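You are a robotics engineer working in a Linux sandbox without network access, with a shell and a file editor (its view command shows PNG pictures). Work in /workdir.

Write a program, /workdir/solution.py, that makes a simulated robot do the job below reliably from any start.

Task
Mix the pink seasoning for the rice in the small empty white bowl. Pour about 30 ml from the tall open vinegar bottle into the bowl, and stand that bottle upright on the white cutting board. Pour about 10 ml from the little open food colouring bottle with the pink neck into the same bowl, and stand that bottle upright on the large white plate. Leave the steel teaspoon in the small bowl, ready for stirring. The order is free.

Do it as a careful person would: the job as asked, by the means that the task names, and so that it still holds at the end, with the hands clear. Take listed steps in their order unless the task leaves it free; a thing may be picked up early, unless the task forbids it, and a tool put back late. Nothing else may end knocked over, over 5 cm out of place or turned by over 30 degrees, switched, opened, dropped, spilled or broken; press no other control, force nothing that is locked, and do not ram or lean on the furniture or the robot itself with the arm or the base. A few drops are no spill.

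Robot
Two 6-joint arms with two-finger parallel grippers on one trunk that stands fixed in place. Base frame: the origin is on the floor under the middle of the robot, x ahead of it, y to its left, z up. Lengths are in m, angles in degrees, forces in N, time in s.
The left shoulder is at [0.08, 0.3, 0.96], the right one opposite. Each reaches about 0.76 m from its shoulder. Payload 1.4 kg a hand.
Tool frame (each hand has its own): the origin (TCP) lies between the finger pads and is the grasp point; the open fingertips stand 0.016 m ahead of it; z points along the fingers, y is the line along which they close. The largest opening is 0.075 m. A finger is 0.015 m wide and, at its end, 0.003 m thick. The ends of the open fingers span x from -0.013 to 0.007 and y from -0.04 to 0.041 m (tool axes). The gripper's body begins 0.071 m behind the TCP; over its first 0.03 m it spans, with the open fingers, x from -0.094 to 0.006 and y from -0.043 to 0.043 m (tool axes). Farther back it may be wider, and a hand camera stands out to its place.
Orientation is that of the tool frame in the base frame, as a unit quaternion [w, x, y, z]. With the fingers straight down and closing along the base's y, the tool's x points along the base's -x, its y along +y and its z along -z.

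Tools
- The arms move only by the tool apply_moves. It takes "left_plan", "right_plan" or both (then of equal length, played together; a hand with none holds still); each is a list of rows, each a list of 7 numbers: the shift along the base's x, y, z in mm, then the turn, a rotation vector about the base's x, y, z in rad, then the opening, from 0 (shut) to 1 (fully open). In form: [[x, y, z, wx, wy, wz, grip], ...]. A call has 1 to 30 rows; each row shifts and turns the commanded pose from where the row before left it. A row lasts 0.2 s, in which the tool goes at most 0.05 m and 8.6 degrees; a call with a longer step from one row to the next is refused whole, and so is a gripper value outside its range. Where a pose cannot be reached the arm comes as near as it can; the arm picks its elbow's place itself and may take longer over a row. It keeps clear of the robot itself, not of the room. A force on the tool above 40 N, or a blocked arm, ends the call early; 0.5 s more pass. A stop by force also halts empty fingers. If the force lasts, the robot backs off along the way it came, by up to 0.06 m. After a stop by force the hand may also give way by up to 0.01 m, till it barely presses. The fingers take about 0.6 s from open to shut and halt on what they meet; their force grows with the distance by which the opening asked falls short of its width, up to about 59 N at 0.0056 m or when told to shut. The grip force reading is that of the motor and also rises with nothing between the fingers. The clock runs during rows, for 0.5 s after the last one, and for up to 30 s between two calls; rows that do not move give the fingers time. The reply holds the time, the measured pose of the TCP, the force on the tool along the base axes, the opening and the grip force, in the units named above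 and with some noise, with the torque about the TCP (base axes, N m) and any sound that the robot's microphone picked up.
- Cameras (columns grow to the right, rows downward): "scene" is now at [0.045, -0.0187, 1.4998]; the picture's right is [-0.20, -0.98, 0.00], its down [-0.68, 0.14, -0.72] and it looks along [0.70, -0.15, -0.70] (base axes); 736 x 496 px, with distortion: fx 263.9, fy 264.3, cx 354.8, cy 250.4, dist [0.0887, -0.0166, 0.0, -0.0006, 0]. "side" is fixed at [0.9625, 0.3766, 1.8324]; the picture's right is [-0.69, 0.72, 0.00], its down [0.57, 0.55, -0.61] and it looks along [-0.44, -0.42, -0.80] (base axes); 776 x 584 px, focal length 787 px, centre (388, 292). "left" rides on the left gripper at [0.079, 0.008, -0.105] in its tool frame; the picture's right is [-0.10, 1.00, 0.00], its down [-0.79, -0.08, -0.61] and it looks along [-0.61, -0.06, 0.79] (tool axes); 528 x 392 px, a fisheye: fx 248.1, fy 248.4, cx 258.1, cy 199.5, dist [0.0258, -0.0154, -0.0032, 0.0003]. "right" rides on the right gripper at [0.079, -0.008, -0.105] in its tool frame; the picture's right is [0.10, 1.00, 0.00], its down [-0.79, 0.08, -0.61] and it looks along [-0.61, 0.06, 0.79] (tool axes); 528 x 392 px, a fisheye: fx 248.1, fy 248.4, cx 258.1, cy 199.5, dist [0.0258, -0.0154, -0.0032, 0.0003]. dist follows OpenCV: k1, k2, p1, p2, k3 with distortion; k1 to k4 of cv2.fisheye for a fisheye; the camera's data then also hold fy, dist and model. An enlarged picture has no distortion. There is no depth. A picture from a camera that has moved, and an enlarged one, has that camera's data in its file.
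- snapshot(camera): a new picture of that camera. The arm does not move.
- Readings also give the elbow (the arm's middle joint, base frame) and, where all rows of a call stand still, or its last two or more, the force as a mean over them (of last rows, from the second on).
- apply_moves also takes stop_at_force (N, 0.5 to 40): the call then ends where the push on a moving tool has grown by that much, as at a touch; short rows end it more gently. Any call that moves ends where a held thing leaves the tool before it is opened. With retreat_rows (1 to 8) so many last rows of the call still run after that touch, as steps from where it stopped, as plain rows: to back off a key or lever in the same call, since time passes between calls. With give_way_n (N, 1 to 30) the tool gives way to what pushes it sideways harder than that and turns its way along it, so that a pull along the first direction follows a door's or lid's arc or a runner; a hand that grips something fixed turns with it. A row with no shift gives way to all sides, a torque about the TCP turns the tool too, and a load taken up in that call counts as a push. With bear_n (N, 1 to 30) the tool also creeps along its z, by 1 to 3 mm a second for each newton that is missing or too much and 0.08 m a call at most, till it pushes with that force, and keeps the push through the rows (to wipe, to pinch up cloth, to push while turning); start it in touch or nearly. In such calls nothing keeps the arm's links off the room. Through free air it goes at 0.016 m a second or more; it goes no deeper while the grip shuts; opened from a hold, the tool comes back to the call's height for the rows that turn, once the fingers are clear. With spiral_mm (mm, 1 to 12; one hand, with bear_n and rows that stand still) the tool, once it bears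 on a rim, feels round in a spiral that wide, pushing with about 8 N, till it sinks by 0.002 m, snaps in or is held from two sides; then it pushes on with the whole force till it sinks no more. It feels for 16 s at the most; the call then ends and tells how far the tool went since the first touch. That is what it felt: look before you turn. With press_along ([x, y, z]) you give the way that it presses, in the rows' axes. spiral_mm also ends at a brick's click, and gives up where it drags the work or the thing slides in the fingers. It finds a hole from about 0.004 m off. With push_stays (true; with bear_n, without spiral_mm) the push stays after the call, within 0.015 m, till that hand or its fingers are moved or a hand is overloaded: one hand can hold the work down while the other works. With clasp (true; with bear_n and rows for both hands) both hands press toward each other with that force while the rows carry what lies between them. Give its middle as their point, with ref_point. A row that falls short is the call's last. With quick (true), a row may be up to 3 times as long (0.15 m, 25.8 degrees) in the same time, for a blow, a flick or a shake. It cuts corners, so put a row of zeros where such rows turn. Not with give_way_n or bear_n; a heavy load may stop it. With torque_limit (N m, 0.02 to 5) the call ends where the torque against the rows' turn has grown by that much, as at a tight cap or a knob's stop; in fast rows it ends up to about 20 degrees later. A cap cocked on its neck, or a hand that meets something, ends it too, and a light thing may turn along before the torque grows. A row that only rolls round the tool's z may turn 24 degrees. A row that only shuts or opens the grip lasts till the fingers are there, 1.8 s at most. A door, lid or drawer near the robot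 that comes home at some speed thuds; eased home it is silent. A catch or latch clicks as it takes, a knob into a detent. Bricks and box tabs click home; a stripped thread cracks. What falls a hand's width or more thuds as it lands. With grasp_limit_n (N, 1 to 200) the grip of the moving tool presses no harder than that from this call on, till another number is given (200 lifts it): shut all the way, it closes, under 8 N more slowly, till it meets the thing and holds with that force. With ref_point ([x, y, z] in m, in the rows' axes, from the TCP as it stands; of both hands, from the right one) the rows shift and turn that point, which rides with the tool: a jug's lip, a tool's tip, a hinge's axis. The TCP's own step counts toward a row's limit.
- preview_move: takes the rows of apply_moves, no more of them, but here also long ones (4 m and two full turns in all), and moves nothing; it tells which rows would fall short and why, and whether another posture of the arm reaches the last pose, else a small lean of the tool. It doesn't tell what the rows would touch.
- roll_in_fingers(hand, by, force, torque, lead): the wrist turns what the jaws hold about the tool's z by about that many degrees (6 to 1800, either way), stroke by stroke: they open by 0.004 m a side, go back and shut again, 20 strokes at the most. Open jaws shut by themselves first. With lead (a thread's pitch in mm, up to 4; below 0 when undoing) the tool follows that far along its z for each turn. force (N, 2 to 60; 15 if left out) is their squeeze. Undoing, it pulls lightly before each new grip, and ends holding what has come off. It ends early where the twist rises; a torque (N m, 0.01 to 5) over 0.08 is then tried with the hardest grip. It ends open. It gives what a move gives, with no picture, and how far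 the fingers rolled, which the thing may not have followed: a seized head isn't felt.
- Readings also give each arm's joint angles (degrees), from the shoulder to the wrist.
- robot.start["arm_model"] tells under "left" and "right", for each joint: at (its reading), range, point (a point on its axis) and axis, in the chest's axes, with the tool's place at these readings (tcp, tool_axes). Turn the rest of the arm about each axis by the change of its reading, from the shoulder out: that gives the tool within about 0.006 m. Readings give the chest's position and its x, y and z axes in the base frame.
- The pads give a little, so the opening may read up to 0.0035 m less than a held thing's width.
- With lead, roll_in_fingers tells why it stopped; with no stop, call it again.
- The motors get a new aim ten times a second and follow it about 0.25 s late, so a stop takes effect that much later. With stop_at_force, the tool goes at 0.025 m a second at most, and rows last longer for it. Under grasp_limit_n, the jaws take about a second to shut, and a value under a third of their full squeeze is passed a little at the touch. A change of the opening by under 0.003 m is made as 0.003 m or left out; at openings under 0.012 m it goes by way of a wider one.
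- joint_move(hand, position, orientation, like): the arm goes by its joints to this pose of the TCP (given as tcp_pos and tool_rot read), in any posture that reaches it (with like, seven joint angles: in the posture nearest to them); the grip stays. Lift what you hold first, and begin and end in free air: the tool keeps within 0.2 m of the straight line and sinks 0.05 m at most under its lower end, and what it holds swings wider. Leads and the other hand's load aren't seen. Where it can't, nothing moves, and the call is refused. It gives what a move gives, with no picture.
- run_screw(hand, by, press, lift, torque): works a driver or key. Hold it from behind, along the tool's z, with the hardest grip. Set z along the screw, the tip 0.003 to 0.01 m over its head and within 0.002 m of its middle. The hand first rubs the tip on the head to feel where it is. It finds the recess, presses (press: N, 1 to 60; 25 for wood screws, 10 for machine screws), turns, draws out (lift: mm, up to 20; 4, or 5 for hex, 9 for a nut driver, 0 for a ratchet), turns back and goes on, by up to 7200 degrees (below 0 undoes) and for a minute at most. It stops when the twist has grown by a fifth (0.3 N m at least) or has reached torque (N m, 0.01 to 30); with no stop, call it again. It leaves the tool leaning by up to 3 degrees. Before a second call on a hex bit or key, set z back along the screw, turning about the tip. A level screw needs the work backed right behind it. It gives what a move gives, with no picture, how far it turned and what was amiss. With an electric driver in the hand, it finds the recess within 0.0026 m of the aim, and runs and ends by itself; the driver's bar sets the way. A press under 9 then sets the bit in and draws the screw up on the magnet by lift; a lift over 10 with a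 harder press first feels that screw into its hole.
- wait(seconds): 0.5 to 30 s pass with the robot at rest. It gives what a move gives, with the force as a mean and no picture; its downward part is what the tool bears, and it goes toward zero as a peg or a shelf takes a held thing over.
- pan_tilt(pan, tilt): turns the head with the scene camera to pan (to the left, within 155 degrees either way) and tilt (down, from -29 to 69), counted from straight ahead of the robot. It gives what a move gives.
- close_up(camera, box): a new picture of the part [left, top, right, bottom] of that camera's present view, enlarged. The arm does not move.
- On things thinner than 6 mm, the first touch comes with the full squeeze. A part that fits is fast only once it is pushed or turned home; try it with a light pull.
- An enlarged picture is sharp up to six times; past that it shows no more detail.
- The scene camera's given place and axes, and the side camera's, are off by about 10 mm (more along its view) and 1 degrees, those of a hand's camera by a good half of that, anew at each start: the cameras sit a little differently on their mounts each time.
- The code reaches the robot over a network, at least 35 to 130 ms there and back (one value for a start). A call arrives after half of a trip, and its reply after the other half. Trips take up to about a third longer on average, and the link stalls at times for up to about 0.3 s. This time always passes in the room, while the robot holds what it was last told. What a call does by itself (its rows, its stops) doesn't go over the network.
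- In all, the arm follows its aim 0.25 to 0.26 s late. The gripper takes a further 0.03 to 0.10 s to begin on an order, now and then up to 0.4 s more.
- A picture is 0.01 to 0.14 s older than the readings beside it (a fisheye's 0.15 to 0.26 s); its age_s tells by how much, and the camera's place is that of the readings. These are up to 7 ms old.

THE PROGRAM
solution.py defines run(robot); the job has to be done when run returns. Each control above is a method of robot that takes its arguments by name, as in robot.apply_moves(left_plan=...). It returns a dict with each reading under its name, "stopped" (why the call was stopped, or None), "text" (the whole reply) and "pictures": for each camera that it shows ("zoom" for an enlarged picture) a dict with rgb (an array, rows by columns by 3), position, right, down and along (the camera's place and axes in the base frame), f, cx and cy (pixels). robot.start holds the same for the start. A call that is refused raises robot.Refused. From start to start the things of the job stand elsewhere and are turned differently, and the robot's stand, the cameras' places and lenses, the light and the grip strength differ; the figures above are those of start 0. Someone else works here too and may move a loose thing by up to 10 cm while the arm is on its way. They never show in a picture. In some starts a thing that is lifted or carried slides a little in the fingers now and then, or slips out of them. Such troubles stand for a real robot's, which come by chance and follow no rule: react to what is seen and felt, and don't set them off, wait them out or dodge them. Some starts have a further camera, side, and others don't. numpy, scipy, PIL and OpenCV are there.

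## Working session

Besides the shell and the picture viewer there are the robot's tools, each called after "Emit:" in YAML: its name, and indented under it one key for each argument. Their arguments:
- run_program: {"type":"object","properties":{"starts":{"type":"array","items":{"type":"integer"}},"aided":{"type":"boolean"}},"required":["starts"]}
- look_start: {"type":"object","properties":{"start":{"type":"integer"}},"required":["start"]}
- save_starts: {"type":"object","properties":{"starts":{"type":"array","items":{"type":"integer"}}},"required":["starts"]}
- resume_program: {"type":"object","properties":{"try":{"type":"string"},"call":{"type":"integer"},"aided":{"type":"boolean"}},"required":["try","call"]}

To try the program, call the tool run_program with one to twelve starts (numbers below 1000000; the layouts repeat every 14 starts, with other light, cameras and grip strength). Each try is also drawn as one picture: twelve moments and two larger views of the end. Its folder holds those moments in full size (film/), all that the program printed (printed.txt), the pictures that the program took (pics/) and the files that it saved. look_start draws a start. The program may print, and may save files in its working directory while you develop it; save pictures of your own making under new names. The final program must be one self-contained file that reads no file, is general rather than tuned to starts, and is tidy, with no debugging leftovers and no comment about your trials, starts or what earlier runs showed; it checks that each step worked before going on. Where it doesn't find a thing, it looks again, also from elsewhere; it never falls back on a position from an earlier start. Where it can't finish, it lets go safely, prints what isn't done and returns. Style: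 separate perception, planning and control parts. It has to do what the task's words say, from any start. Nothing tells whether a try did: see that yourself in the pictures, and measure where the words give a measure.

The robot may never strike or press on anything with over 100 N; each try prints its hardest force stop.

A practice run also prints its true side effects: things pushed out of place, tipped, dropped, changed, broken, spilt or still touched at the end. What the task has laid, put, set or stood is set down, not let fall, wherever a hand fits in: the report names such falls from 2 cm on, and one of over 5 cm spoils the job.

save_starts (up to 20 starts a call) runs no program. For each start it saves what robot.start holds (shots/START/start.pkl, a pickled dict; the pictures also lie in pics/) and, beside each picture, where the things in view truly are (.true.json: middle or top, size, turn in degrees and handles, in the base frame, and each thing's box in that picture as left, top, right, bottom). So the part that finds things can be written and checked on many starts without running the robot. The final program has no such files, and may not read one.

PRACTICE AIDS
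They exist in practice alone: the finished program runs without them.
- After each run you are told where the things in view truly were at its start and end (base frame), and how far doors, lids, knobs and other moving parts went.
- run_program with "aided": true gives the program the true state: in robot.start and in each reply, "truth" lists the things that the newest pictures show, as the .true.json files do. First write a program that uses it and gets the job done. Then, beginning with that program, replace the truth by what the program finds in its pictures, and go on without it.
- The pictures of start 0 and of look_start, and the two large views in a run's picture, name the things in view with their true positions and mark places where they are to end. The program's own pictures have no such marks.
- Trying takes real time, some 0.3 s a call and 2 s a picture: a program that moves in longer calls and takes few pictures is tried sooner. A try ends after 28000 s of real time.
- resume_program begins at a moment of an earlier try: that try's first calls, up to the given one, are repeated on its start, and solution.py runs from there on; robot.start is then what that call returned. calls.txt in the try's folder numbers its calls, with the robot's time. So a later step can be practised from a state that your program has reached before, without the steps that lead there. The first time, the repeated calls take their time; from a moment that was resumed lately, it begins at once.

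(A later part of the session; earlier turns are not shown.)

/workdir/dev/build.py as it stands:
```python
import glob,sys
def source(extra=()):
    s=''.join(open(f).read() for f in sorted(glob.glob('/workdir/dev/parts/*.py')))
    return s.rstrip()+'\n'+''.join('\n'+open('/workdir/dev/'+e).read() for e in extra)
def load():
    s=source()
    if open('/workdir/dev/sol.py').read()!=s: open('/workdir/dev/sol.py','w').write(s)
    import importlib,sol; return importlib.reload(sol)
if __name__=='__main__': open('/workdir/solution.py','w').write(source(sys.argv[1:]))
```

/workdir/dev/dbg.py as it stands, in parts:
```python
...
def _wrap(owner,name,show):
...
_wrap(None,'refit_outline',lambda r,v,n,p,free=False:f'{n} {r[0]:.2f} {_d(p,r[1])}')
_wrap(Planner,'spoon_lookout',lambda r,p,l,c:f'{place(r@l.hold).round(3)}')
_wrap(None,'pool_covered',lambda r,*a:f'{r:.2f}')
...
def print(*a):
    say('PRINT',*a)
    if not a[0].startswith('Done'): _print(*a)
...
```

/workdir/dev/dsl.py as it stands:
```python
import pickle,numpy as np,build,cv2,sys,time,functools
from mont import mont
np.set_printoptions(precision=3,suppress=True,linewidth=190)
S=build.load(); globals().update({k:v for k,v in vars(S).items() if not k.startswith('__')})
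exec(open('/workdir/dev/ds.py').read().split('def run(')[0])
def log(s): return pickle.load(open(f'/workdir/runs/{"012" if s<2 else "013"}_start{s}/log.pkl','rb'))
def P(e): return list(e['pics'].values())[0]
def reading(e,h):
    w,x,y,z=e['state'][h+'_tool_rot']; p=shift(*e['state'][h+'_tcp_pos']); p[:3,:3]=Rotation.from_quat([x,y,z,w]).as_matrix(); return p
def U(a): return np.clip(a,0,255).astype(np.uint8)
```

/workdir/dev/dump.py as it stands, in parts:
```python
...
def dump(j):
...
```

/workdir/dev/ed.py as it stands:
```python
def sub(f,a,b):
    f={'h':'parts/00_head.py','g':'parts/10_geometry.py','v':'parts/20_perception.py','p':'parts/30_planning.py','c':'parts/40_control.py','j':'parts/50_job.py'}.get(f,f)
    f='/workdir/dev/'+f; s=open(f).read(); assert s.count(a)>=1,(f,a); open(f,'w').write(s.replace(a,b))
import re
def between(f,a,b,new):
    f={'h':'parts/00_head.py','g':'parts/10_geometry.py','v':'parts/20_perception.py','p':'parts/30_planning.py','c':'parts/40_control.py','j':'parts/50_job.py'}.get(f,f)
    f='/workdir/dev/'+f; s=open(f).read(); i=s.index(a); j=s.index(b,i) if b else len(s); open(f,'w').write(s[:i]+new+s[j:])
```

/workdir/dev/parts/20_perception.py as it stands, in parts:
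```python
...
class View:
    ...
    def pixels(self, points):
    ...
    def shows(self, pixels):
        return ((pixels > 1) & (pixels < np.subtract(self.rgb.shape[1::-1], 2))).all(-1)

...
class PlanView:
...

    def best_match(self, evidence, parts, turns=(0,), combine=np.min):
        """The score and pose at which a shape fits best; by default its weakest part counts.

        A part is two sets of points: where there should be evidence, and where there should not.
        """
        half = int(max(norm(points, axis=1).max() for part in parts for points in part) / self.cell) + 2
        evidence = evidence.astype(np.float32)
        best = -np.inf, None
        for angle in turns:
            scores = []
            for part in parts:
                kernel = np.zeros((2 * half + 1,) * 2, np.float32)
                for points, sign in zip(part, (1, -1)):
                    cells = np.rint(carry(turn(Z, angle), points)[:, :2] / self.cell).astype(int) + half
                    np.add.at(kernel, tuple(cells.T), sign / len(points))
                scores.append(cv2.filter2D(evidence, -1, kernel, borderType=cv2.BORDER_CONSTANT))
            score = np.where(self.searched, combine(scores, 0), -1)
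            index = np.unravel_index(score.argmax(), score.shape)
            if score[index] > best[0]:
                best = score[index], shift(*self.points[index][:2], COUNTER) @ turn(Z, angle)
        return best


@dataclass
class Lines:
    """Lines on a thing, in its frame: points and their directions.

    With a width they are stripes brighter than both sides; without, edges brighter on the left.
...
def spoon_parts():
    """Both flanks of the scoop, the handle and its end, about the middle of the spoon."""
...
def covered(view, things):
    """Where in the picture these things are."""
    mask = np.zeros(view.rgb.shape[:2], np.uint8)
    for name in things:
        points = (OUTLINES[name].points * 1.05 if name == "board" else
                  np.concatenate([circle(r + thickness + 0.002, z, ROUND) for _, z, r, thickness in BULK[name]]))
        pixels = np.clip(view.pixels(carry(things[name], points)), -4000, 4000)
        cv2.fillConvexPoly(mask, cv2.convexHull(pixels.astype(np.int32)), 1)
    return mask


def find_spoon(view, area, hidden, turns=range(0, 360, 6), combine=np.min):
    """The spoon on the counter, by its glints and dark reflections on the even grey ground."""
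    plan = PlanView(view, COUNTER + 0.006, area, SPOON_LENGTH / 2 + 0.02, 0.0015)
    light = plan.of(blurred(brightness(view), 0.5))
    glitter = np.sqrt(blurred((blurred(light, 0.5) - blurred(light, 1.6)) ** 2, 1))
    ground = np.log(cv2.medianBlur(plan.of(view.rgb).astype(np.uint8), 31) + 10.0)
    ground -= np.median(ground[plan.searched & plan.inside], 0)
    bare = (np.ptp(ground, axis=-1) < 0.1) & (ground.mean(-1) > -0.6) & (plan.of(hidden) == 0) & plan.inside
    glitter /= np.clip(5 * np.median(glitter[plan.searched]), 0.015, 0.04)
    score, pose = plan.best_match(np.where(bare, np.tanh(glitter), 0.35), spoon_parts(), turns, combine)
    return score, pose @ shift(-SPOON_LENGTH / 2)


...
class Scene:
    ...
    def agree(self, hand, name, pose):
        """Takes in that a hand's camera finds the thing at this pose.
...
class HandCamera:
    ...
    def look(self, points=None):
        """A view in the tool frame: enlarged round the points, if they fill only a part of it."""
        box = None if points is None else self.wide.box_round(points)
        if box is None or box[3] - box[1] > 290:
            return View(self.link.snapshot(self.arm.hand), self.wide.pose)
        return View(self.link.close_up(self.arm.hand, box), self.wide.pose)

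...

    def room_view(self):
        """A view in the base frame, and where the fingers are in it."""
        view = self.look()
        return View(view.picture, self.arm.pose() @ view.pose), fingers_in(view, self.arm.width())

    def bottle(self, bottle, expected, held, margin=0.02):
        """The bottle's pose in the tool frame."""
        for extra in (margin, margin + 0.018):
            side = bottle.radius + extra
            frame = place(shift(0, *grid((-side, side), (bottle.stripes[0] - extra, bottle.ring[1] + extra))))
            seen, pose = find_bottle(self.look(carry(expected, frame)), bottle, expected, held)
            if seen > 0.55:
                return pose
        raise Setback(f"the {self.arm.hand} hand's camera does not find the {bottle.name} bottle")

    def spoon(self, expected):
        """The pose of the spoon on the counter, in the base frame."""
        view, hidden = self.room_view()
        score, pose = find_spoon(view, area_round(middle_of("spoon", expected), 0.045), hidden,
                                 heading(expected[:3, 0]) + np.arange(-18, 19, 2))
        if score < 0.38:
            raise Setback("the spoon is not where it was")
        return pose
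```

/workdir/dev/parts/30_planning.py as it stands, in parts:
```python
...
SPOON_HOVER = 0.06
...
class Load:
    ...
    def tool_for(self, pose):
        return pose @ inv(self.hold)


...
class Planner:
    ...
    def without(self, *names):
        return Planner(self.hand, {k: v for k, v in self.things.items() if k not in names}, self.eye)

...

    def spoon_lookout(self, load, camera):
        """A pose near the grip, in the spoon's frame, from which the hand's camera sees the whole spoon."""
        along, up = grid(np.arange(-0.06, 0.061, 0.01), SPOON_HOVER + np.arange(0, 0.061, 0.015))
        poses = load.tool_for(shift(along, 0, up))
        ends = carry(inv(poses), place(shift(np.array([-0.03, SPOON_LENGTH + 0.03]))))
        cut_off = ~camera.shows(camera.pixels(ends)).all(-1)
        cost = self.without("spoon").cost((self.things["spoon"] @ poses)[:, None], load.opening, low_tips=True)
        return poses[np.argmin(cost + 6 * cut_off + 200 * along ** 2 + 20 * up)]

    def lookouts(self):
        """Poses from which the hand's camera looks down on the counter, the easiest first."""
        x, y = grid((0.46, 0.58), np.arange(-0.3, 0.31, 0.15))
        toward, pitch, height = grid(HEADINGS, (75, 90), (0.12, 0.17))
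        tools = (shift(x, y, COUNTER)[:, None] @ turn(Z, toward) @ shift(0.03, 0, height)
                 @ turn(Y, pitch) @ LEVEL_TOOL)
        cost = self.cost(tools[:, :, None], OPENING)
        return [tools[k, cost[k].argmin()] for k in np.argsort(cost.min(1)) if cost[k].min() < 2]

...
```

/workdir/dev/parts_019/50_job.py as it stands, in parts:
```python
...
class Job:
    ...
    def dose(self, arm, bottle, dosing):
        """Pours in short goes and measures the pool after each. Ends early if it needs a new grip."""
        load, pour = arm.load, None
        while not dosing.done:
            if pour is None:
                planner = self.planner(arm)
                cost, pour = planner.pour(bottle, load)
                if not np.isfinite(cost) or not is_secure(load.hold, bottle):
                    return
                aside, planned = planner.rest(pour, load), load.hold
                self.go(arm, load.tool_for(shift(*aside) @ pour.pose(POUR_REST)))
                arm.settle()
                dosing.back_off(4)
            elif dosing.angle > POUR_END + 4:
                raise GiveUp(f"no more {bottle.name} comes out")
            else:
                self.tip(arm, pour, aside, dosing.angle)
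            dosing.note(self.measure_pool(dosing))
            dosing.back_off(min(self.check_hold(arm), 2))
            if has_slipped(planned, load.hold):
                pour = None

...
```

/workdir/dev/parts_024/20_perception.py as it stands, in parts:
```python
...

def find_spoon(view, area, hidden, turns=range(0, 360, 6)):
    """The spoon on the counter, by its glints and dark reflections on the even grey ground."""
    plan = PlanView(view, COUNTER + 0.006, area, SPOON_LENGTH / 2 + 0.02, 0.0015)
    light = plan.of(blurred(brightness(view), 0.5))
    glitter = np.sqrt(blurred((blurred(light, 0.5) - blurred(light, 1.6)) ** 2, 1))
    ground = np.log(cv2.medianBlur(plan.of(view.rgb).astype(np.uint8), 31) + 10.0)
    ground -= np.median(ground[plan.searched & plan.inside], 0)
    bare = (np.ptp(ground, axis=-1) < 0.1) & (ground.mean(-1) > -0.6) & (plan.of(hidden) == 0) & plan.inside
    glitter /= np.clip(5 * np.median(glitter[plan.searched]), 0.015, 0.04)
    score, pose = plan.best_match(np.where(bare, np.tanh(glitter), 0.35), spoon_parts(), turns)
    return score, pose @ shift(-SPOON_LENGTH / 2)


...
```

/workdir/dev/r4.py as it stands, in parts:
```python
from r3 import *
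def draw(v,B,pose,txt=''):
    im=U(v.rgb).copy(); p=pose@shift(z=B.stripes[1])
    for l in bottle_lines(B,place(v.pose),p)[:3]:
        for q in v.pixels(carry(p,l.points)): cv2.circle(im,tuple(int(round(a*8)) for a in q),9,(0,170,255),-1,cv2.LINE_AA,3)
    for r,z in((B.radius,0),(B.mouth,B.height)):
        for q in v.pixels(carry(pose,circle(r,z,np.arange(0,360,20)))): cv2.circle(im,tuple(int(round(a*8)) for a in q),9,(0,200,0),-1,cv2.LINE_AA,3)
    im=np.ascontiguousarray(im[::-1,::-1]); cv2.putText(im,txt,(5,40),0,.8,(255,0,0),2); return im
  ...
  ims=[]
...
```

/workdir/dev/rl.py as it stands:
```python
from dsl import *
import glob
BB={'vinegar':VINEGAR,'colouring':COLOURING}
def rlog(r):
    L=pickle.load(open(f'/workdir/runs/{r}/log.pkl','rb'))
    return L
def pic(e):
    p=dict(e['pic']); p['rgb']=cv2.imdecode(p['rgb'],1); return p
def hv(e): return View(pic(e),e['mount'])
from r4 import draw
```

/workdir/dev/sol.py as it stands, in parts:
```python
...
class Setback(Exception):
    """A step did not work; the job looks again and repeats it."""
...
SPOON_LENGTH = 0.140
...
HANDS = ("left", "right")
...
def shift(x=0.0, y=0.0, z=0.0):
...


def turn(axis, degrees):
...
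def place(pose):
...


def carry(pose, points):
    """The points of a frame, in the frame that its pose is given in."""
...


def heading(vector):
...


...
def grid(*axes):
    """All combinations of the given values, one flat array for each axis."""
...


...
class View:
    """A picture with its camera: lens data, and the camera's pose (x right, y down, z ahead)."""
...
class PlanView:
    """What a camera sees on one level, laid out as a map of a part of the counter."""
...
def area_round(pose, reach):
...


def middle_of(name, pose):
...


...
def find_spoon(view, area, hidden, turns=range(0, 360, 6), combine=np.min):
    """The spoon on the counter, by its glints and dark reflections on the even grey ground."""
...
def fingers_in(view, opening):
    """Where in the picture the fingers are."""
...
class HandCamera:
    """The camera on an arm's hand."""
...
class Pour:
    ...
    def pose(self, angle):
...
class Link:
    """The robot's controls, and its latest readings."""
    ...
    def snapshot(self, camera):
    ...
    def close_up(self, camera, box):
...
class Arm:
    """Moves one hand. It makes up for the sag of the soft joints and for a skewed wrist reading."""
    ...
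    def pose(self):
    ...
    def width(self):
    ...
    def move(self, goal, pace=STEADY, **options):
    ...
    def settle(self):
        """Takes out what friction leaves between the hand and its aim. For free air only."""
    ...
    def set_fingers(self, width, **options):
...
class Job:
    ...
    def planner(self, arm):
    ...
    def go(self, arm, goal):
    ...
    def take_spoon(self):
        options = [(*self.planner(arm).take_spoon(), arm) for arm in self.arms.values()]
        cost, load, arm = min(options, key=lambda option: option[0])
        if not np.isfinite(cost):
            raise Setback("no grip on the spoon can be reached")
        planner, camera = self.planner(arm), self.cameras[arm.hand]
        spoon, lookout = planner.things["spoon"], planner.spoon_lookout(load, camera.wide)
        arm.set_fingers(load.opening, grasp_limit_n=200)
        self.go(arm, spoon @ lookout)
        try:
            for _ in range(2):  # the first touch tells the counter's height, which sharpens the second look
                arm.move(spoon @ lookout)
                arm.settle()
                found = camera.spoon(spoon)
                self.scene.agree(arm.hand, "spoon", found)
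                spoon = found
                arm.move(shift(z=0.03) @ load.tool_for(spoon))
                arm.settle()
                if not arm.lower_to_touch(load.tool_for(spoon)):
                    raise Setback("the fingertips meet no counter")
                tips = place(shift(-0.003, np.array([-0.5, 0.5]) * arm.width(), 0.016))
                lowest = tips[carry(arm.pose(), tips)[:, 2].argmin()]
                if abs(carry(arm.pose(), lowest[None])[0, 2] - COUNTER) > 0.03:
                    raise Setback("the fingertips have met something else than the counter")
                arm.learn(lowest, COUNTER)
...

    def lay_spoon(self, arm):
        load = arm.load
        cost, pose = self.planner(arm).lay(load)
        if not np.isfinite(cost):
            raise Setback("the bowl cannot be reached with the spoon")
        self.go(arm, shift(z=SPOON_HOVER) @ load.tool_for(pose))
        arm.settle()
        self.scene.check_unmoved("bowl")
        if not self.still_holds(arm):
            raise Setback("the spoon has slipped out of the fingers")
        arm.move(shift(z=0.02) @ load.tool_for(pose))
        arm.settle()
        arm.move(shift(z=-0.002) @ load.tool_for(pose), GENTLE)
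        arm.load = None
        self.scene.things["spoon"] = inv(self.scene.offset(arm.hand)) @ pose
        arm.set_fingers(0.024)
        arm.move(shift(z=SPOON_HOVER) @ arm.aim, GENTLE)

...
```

View /workdir/view/a.png

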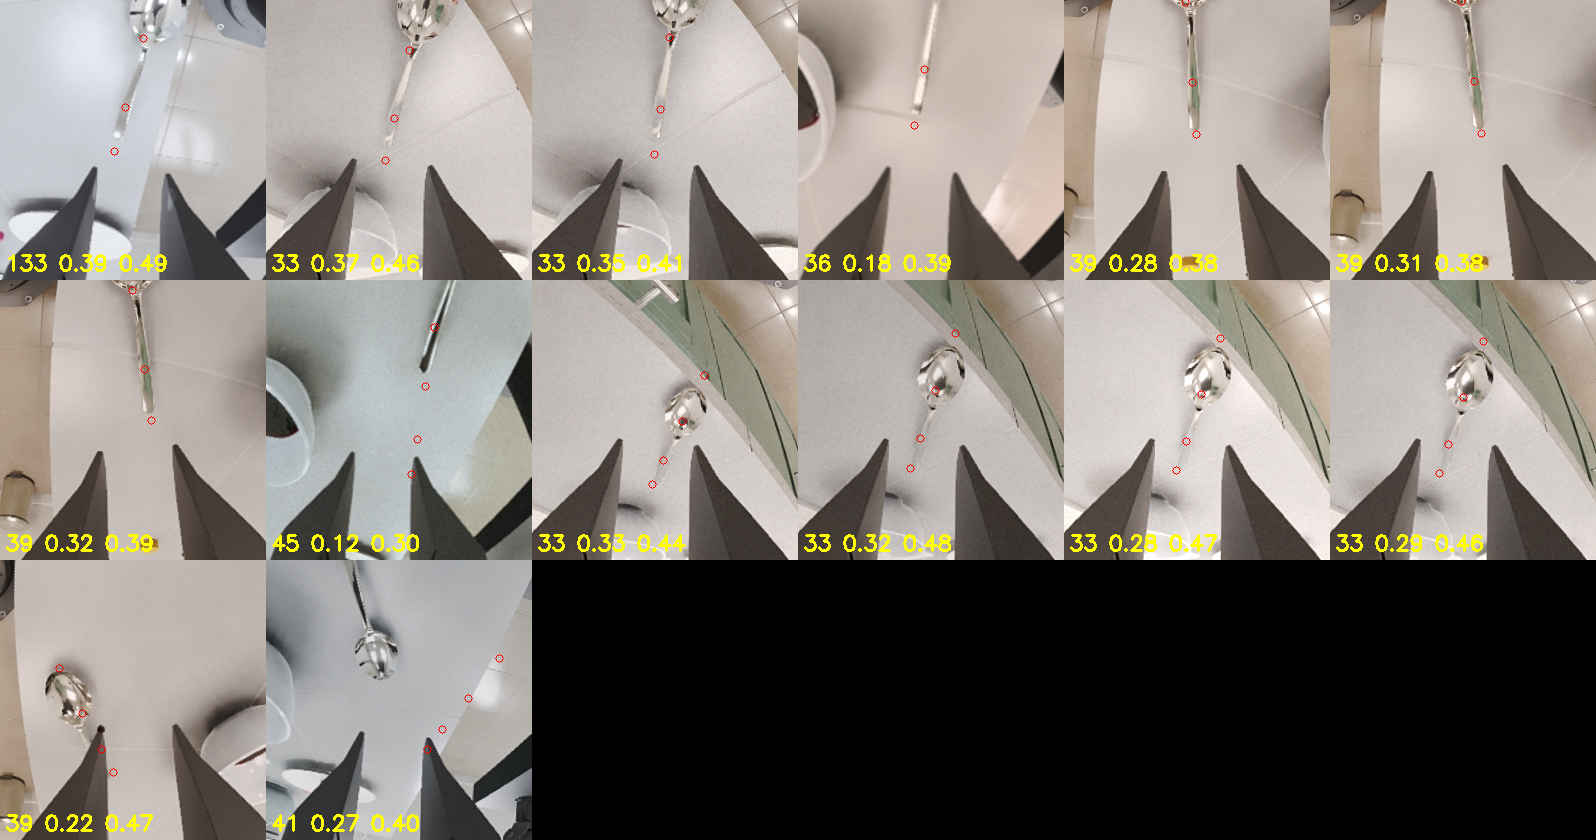

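```bash
cd /workdir/dev; sed -n 255,262p ../runs/025_start33/calls.txt | cut -c1-150; grep -n 'snapshot' ../runs/025_start39/calls.txt | tail -4| cut -c1-100; cat > coll.py <<'E'
import pickle
def run(robot):
    link=Link(robot); out=[]
    arms={h:Arm(link,h) for h in HANDS}; arm=min(arms.values(),key=lambda a:a.aim[2,3]); cam=HandCamera(link,arm)
    base=arm.aim; ahead=-base[:3,0]*[1,1,0]; ahead/=norm(ahead); side=np.cross([0,0,1],ahead)
    for a,s,u in((0,0,0),(.02,0,0),(.02,0,.03),(.04,0,.045),(.05,0,.06),(.02,.03,.015),(.02,-.03,.015),(.06,0,0)):
        arm.move(shift(*(a*ahead+s*side+[0,0,u]))@base)
        out.append(dict(a=(a,s,u),tool=arm.pose(),width=arm.width(),mount=cam.wide.pose,full=link.snapshot(arm.hand),zoom=link.close_up(arm.hand,[170,0,390,220])))
    pickle.dump(out,open('coll.pkl','wb'))
E
python3 build.py coll.py
```

```text
255 445.1 s close_up
256 452.6 s apply_moves
257 457.2 s apply_moves
258 458.1 s apply_moves
259 458.2 s snapshot
260 460.9 s apply_moves
261 465.8 s apply_moves
262 466.0 s close_up
298:298 487.2 s snapshot
307:307 497.0 s snapshot
321:321 525.7 s snapshot
328:328 534.6 s snapshot
```

Emit:
resume_program:
  try: "025_start33"
  call: 258

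```text
start 33: the program ran to its end; ended at 471 s after 25 calls; force stops 0; side effects: none; picture: runs/026_start33/film.png
truly, at the start (base frame, m): rice vinegar bottle middle [0.44, -0.271, 0.999], turned 11.0 degrees; small rice bowl middle [0.537, -0.008, 0.93], turned -87.0 degrees; board top [0.765, 0.03, 0.911], turned -88.0 degrees; food colouring bottle middle [0.579, 0.129, 0.943], turned 61.0 degrees; serving plate top [0.52, 0.27, 0.906], turned -90.0 degrees; teaspoon middle [0.393, -0.082, 0.907], turned -143.0 degrees; vinegar cap middle [0.5, -0.35, 0.908], turned -90.0 degrees; serving plate middle [0.52, 0.27, 0.91], turned -90.0 degrees; colouring cap middle [0.6, 0.38, 0.908], turned -90.0 degrees; right unit drawer middle [0.577, -0.25, 0.78], slid to 0.0 (shut 0.0, open 0.475); right middle cupboard door middle [0.379, 0.226, 0.51], turned to 0.0 degrees (shut 0.0, open 108.0)
truly, at the end (base frame, m): rice vinegar bottle middle [0.707, 0.068, 1.01], turned 41.0 degrees; small rice bowl middle [0.537, -0.008, 0.93], turned -87.0 degrees; board top [0.765, 0.03, 0.911], turned -89.0 degrees; food colouring bottle middle [0.519, 0.269, 0.949], turned 62.0 degrees; serving plate top [0.52, 0.27, 0.906], turned -90.0 degrees; teaspoon middle [0.393, -0.082, 0.907], turned -143.0 degrees; vinegar cap middle [0.5, -0.35, 0.908], turned -90.0 degrees; right unit drawer middle [0.577, -0.25, 0.78], slid to 0.0 (shut 0.0, open 0.475); serving plate middle [0.52, 0.27, 0.91], turned -90.0 degrees; white board middle [0.765, 0.03, 0.905], turned -89.0 degrees
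truly, parts that move: right unit drawer slides from 0 (shut) to 475 (open) mm: 0 at the start, 0 to 0 on the way, 0 at the end; right middle cupboard door turns from 0 (shut) to 108 (open) degrees: 0 at the start, 0 to 0 on the way, 0 at the end
```

```bash
cd /workdir/dev; cat > c8.py <<'E'
from rl import *
D=pickle.load(open('/workdir/runs/026_start33/coll.pkl','rb')); ims=[]; ev=[]
_bm=PlanView.best_match
def bm(s,e,*a,**k): ev.append(e); return _bm(s,e,*a,**k)
PlanView.best_match=bm
c=shift(.39,-.085,.9)@turn(Z,37)
for d in D:
    o=[]
    for k in('full','zoom'):
        v=View(d[k],d['tool']@d['mount']); hid=fingers_in(View(d[k],d['mount']),d['width'])
        for cb in(np.min,np.mean):
            s,p=find_spoon(v,area_round(c,.045),hid,37+np.arange(-18,19,2),cb); o.append(f'{s:.2f} {place(middle_of("spoon",p))[:2].round(3)} {heading(p[:3,0]):.0f}')
    print(d['a'],*o,v.rgb.shape)
    ims.append(np.vstack([cv2.resize(U(v.rgb),(230,230))]+[cv2.resize(U(np.dstack([e]*3)*255),(230,230)) for e in(ev[-3],ev[-1])]))
cv2.imwrite('../view/a.png',np.hstack(ims)[...,::-1])
E
python3 c8.py
```

```text
(0, 0, 0) 0.26 [ 0.378 -0.1  ] 35 0.47 [ 0.381 -0.095] 33 0.38 [ 0.378 -0.097] 31 0.46 [ 0.383 -0.095] 33 (528, 528, 3)
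(0.02, 0, 0) 0.32 [ 0.387 -0.094] 39 0.52 [ 0.386 -0.091] 37 0.42 [ 0.386 -0.089] 39 0.54 [ 0.383 -0.095] 33 (528, 528, 3)
(0.02, 0, 0.03) 0.48 [ 0.384 -0.092] 37 0.58 [ 0.383 -0.092] 37 0.44 [ 0.381 -0.098] 35 0.56 [ 0.383 -0.091] 37 (528, 528, 3)
(0.04, 0, 0.045) 0.57 [ 0.386 -0.091] 37 0.61 [ 0.389 -0.088] 37 0.60 [ 0.387 -0.089] 39 0.63 [ 0.387 -0.089] 39 (528, 528, 3)
(0.05, 0, 0.06) 0.47 [ 0.39  -0.083] 37 0.53 [ 0.389 -0.086] 37 0.59 [ 0.384 -0.089] 37 0.62 [ 0.386 -0.089] 37 (528, 528, 3)
(0.02, 0.03, 0.015) 0.35 [ 0.399 -0.086] 33 0.49 [ 0.387 -0.092] 35 0.40 [ 0.396 -0.088] 33 0.49 [ 0.39  -0.091] 35 (528, 528, 3)
(0.02, -0.03, 0.015) 0.42 [ 0.386 -0.095] 35 0.50 [ 0.39  -0.091] 35 0.49 [ 0.386 -0.092] 39 0.54 [ 0.383 -0.095] 33 (528, 528, 3)
(0.06, 0, 0) 0.49 [ 0.387 -0.088] 37 0.54 [ 0.392 -0.085] 37 0.48 [ 0.39  -0.085] 39 0.57 [ 0.387 -0.088] 39 (528, 528, 3)
```

View /workdir/view/a.png

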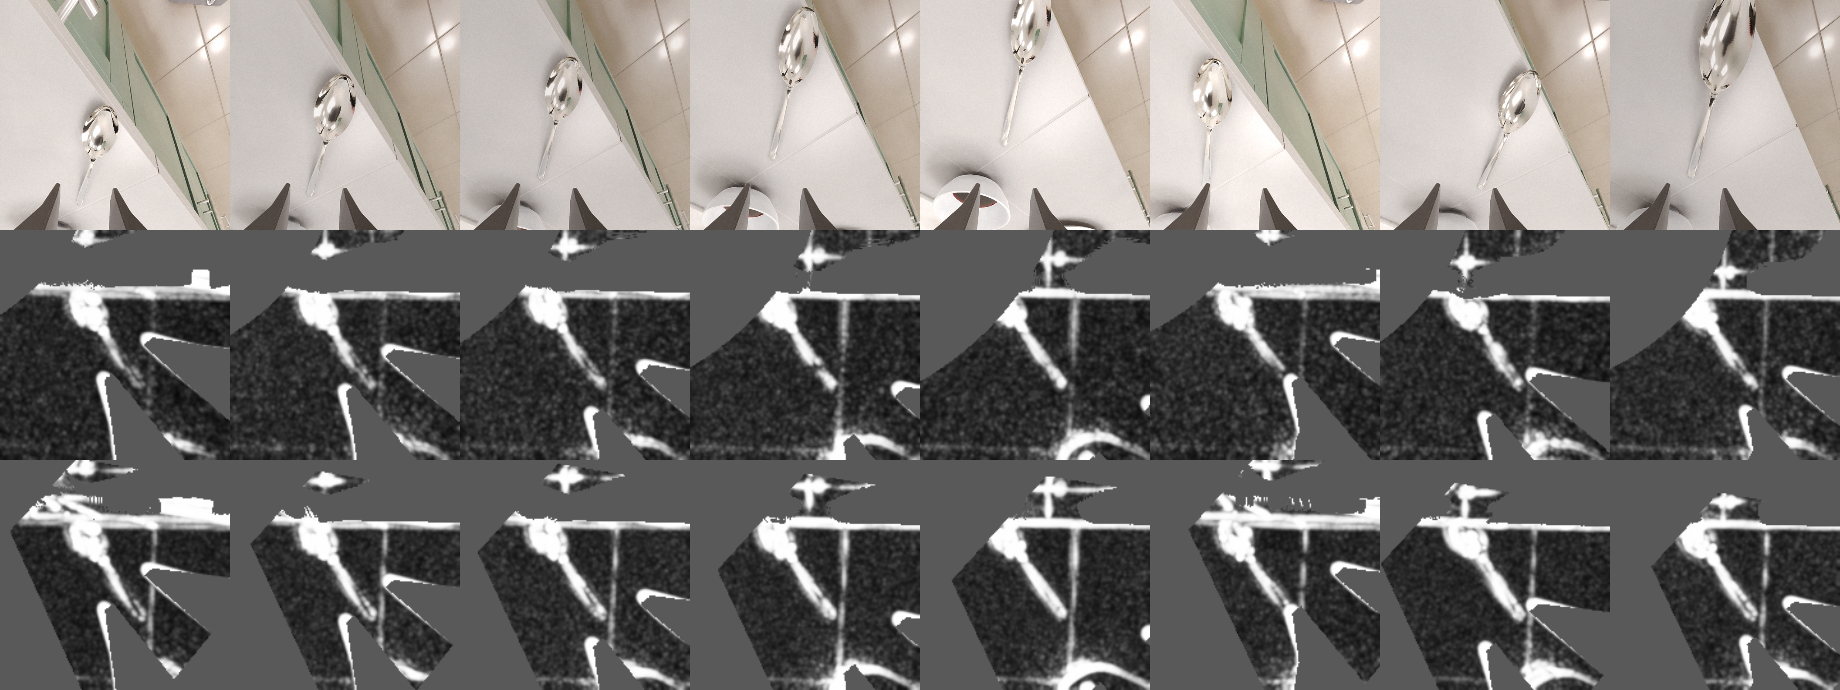

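```bash
cd /workdir/dev; grep -h 'take_spoon w' ../runs/02*_start*/dbg.txt | sed 's/.*w //' | tr '\n' ' '; echo; grep -B3 -A3 'PRINT Try' ../runs/024_start136/dbg.txt | cut -c1-200; python3 - <<'E'
from rl import *
L=rlog('024_start136')
for i,e in enumerate(L):
    if i>125: print(i,e['stack'][1:4],e['state']['left_width'],e['state']['right_width'])
E
```

```text
[0.075, 0.0062] [0.075, 0.0067] [0.0014, 0.075] [0.0745, 0.0065] [0.0585, 0.0016] [0.0303, 0.0061] [0.0751, 0.0065] [0.0299, 0.0062] [0.0751, 0.0062] [0.075, 0.0063] [0.059, 0.0065] [0.058, 0.0076] [0.0749, 0.0066] [0.0015, 0.075] [0.075, 0.0067] [0.0747, 0.0077] [0.0749, 0.0072] [0.0587, 0.0064] [0.0303, 0.0057] [0.0056, 0.0747] [0.0015, 0.0747] [0.0749, 0.0015] 
chest axes: [[1.0, 0.0, 0.0], [0.0, 1.0, 0.0], [0.0, 0.0, 1.0]]
head pan, tilt: [-0.1, 48.0]
stopped in row 9 (right hand): the held thing left the tool; the commanded pose is now the measured one
522 PRINT Trying again: the right arm stopped: stopped in row 9 (right hand): the held thing left the tool; the commanded pose is now the measured one
530 [327 p131] update unseen [] boa[ 0.817 -0.015] pla[0.463 0.208] bow[ 0.604 -0.105] vin[0.738 0.087] col[0.449 0.19 ] pin[0.641 0.329] yel[ 0.557 -0.397]
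530 [329 p133] find_spoon 0.67 [ 0.45  -0.057  0.9  ] -84 None
530 [329 p133] update unseen [] boa[ 0.817 -0.015] pla[0.463 0.208] bow[ 0.604 -0.105] vin[0.738 0.087] col[0.449 0.19 ] pin[0.641 0.329] yel[ 0.557 -0.397] spo[0.443 0.013]
126 ['enlarge', 'overview', 'survey'] 0.075 0.0745
127 ['enlarge', 'overview', 'survey'] 0.075 0.0745
128 ['look', 'room_view', 'spoon'] 0.075 0.0355
129 ['look', 'room_view', 'spoon'] 0.075 0.0355
130 ['enlarge', 'overview', 'survey'] 0.075 0.0
131 ['enlarge', 'overview', 'survey'] 0.075 0.0
132 ['enlarge', 'overview', 'survey'] 0.075 0.0
133 ['enlarge', 'overview', 'survey'] 0.075 0.0
134 ['look', 'room_view', 'spoon'] 0.075 0.036
135 ['look', 'room_view', 'spoon'] 0.075 0.036
136 ['enlarge', 'view_of', 'check_unmoved'] 0.075 0.0063
137 ['enlarge', 'overview', 'survey'] 0.075 0.0243
138 ['enlarge', 'overview', 'survey'] 0.075 0.0243
139 ['enlarge', 'view_of', 'bowl_in_full_view'] 0.075 0.0243
140 ['enlarge', 'spoon_in_bowl', 'add_spoon'] 0.075 0.0243
```

```bash
cd /workdir/dev; cat > e33.py <<'E'
from ed import *
old=open('parts_024/20_perception.py').read()
i=old.index('    def best_match'); j=old.index('\n\n@dataclass\nclass Lines')
between('v','    def best_match','\n\n@dataclass\nclass Lines',old[i:j])
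sub('v','turns=range(0, 360, 6), combine=np.min):','turns=range(0, 360, 6)):')
sub('v','spoon_parts(), turns, combine)','spoon_parts(), turns)')
sub('v','''        cv2.fillConvexPoly(mask, cv2.convexHull(pixels.astype(np.int32)), 1)
    return mask


def bottle_lines''','''        cv2.fillConvexPoly(mask, cv2.convexHull(pixels.astype(np.int32)), 1)
    return cv2.dilate(mask, np.ones((int(0.04 * view.focal[0]) | 1,) * 2, np.uint8))


def bottle_lines''')
between('v','    def room_view','    def bottle(self','''    def room_view(self, points=None):
        """A view in the base frame, and where the fingers are in it."""
        view = self.look(None if points is None else carry(inv(self.arm.pose()), points))
        return View(view.picture, self.arm.pose() @ view.pose), fingers_in(view, self.arm.width())

''')
between('v','    def spoon(self, expected)',None,'''    def spoon(self, expected):
        """The pose of the spoon on the counter, in the base frame. None if it is not clearly seen."""
        around = place(shift(*grid((-0.04, SPOON_LENGTH + 0.05), (-0.06, 0.06))))
        view, hidden = self.room_view(carry(expected, around))
        score, pose = find_spoon(view, area_round(middle_of("spoon", expected), 0.045), hidden,
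                                 heading(expected[:3, 0]) + np.arange(-18, 19, 2))
        return pose if score > 0.38 else None


''')
between('p','    def spoon_lookout','    def lookouts','''    def spoon_lookouts(self, load, camera):
        """Poses near the grip, in the spoon's frame, from which the hand's camera sees the whole spoon.

        The shiny handle may look like the counter from one of them, and stand out from the next.
        """
        along, up = np.arange(-0.06, 0.061, 0.01), np.array([[0.085], [0.11], [SPOON_HOVER], [0.135]])
        poses = load.tool_for(shift(along, 0, up))
        ends = carry(inv(poses), place(shift(np.array([-0.02, SPOON_LENGTH + 0.02]))))
        cut_off = ~camera.shows(camera.pixels(ends)).all(-1)
        cost = self.without("spoon").cost((self.things["spoon"] @ poses)[:, :, None], load.opening, low_tips=True)
        cost += 6 * cut_off + 300 * along ** 2
        return [poses[k, cost[k].argmin()] for k in range(len(up)) if np.isfinite(cost[k].min())]

''')
sub('j','''        planner, camera = self.planner(arm), self.cameras[arm.hand]
        spoon, lookout = planner.things["spoon"], planner.spoon_lookout(load, camera.wide)
        arm.set_fingers(load.opening, grasp_limit_n=200)
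        self.go(arm, spoon @ lookout)
''','''        planner = self.planner(arm)
        spoon, lookouts = planner.things["spoon"], planner.spoon_lookouts(load, self.cameras[arm.hand].wide)
        arm.set_fingers(load.opening, grasp_limit_n=200)
        self.go(arm, spoon @ lookouts[0])
''')
sub('j','''                arm.move(spoon @ lookout)
                arm.settle()
                found = camera.spoon(spoon)
                self.scene.agree(arm.hand, "spoon", found)
                spoon = found
''','''                spoon = self.sight_spoon(arm, spoon, lookouts)
''')
sub('j','''    def lay_spoon(self, arm):''','''    def sight_spoon(self, arm, expected, lookouts):
        for lookout in lookouts:
            arm.move(expected @ lookout)
            arm.settle()
            spoon = self.cameras[arm.hand].spoon(expected)
            if spoon is not None:
                self.scene.agree(arm.hand, "spoon", spoon)
                return spoon
        raise Setback("the spoon is not where it was")

    def lay_spoon(self, arm):''')
sub('dbg.py',"_wrap(Planner,'spoon_lookout',lambda r,p,l,c:f'{place(r@l.hold).round(3)}')","_wrap(Planner,'spoon_lookouts',lambda r,p,l,c:f'{[place(x@l.hold).round(3) for x in r]}')")
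E
python3 e33.py; tail -c 300 parts/20_perception.py; head -5 parts/30_planning.py; cat build.py; python3 build.py dbg.py; python3 -c "
import build; S=build.load(); print('ok')"
```

```text
 0.06))))
        view, hidden = self.room_view(carry(expected, around))
        score, pose = find_spoon(view, area_round(middle_of("spoon", expected), 0.045), hidden,
                                 heading(expected[:3, 0]) + np.arange(-18, 19, 2))
        return pose if score > 0.38 else None


# ======================================================================================
# Planning
# ======================================================================================

HEADINGS = np.arange(-180, 180, 7.5)
import glob,sys
def source(extra=()):
    s=''.join(open(f).read() for f in sorted(glob.glob('/workdir/dev/parts/*.py')))
    return s.rstrip()+'\n'+''.join('\n'+open('/workdir/dev/'+e).read() for e in extra)
def load():
    s=source()
    if open('/workdir/dev/sol.py').read()!=s: open('/workdir/dev/sol.py','w').write(s)
    import importlib,sol; return importlib.reload(sol)
if __name__=='__main__': open('/workdir/solution.py','w').write(source(sys.argv[1:]))
ok
```

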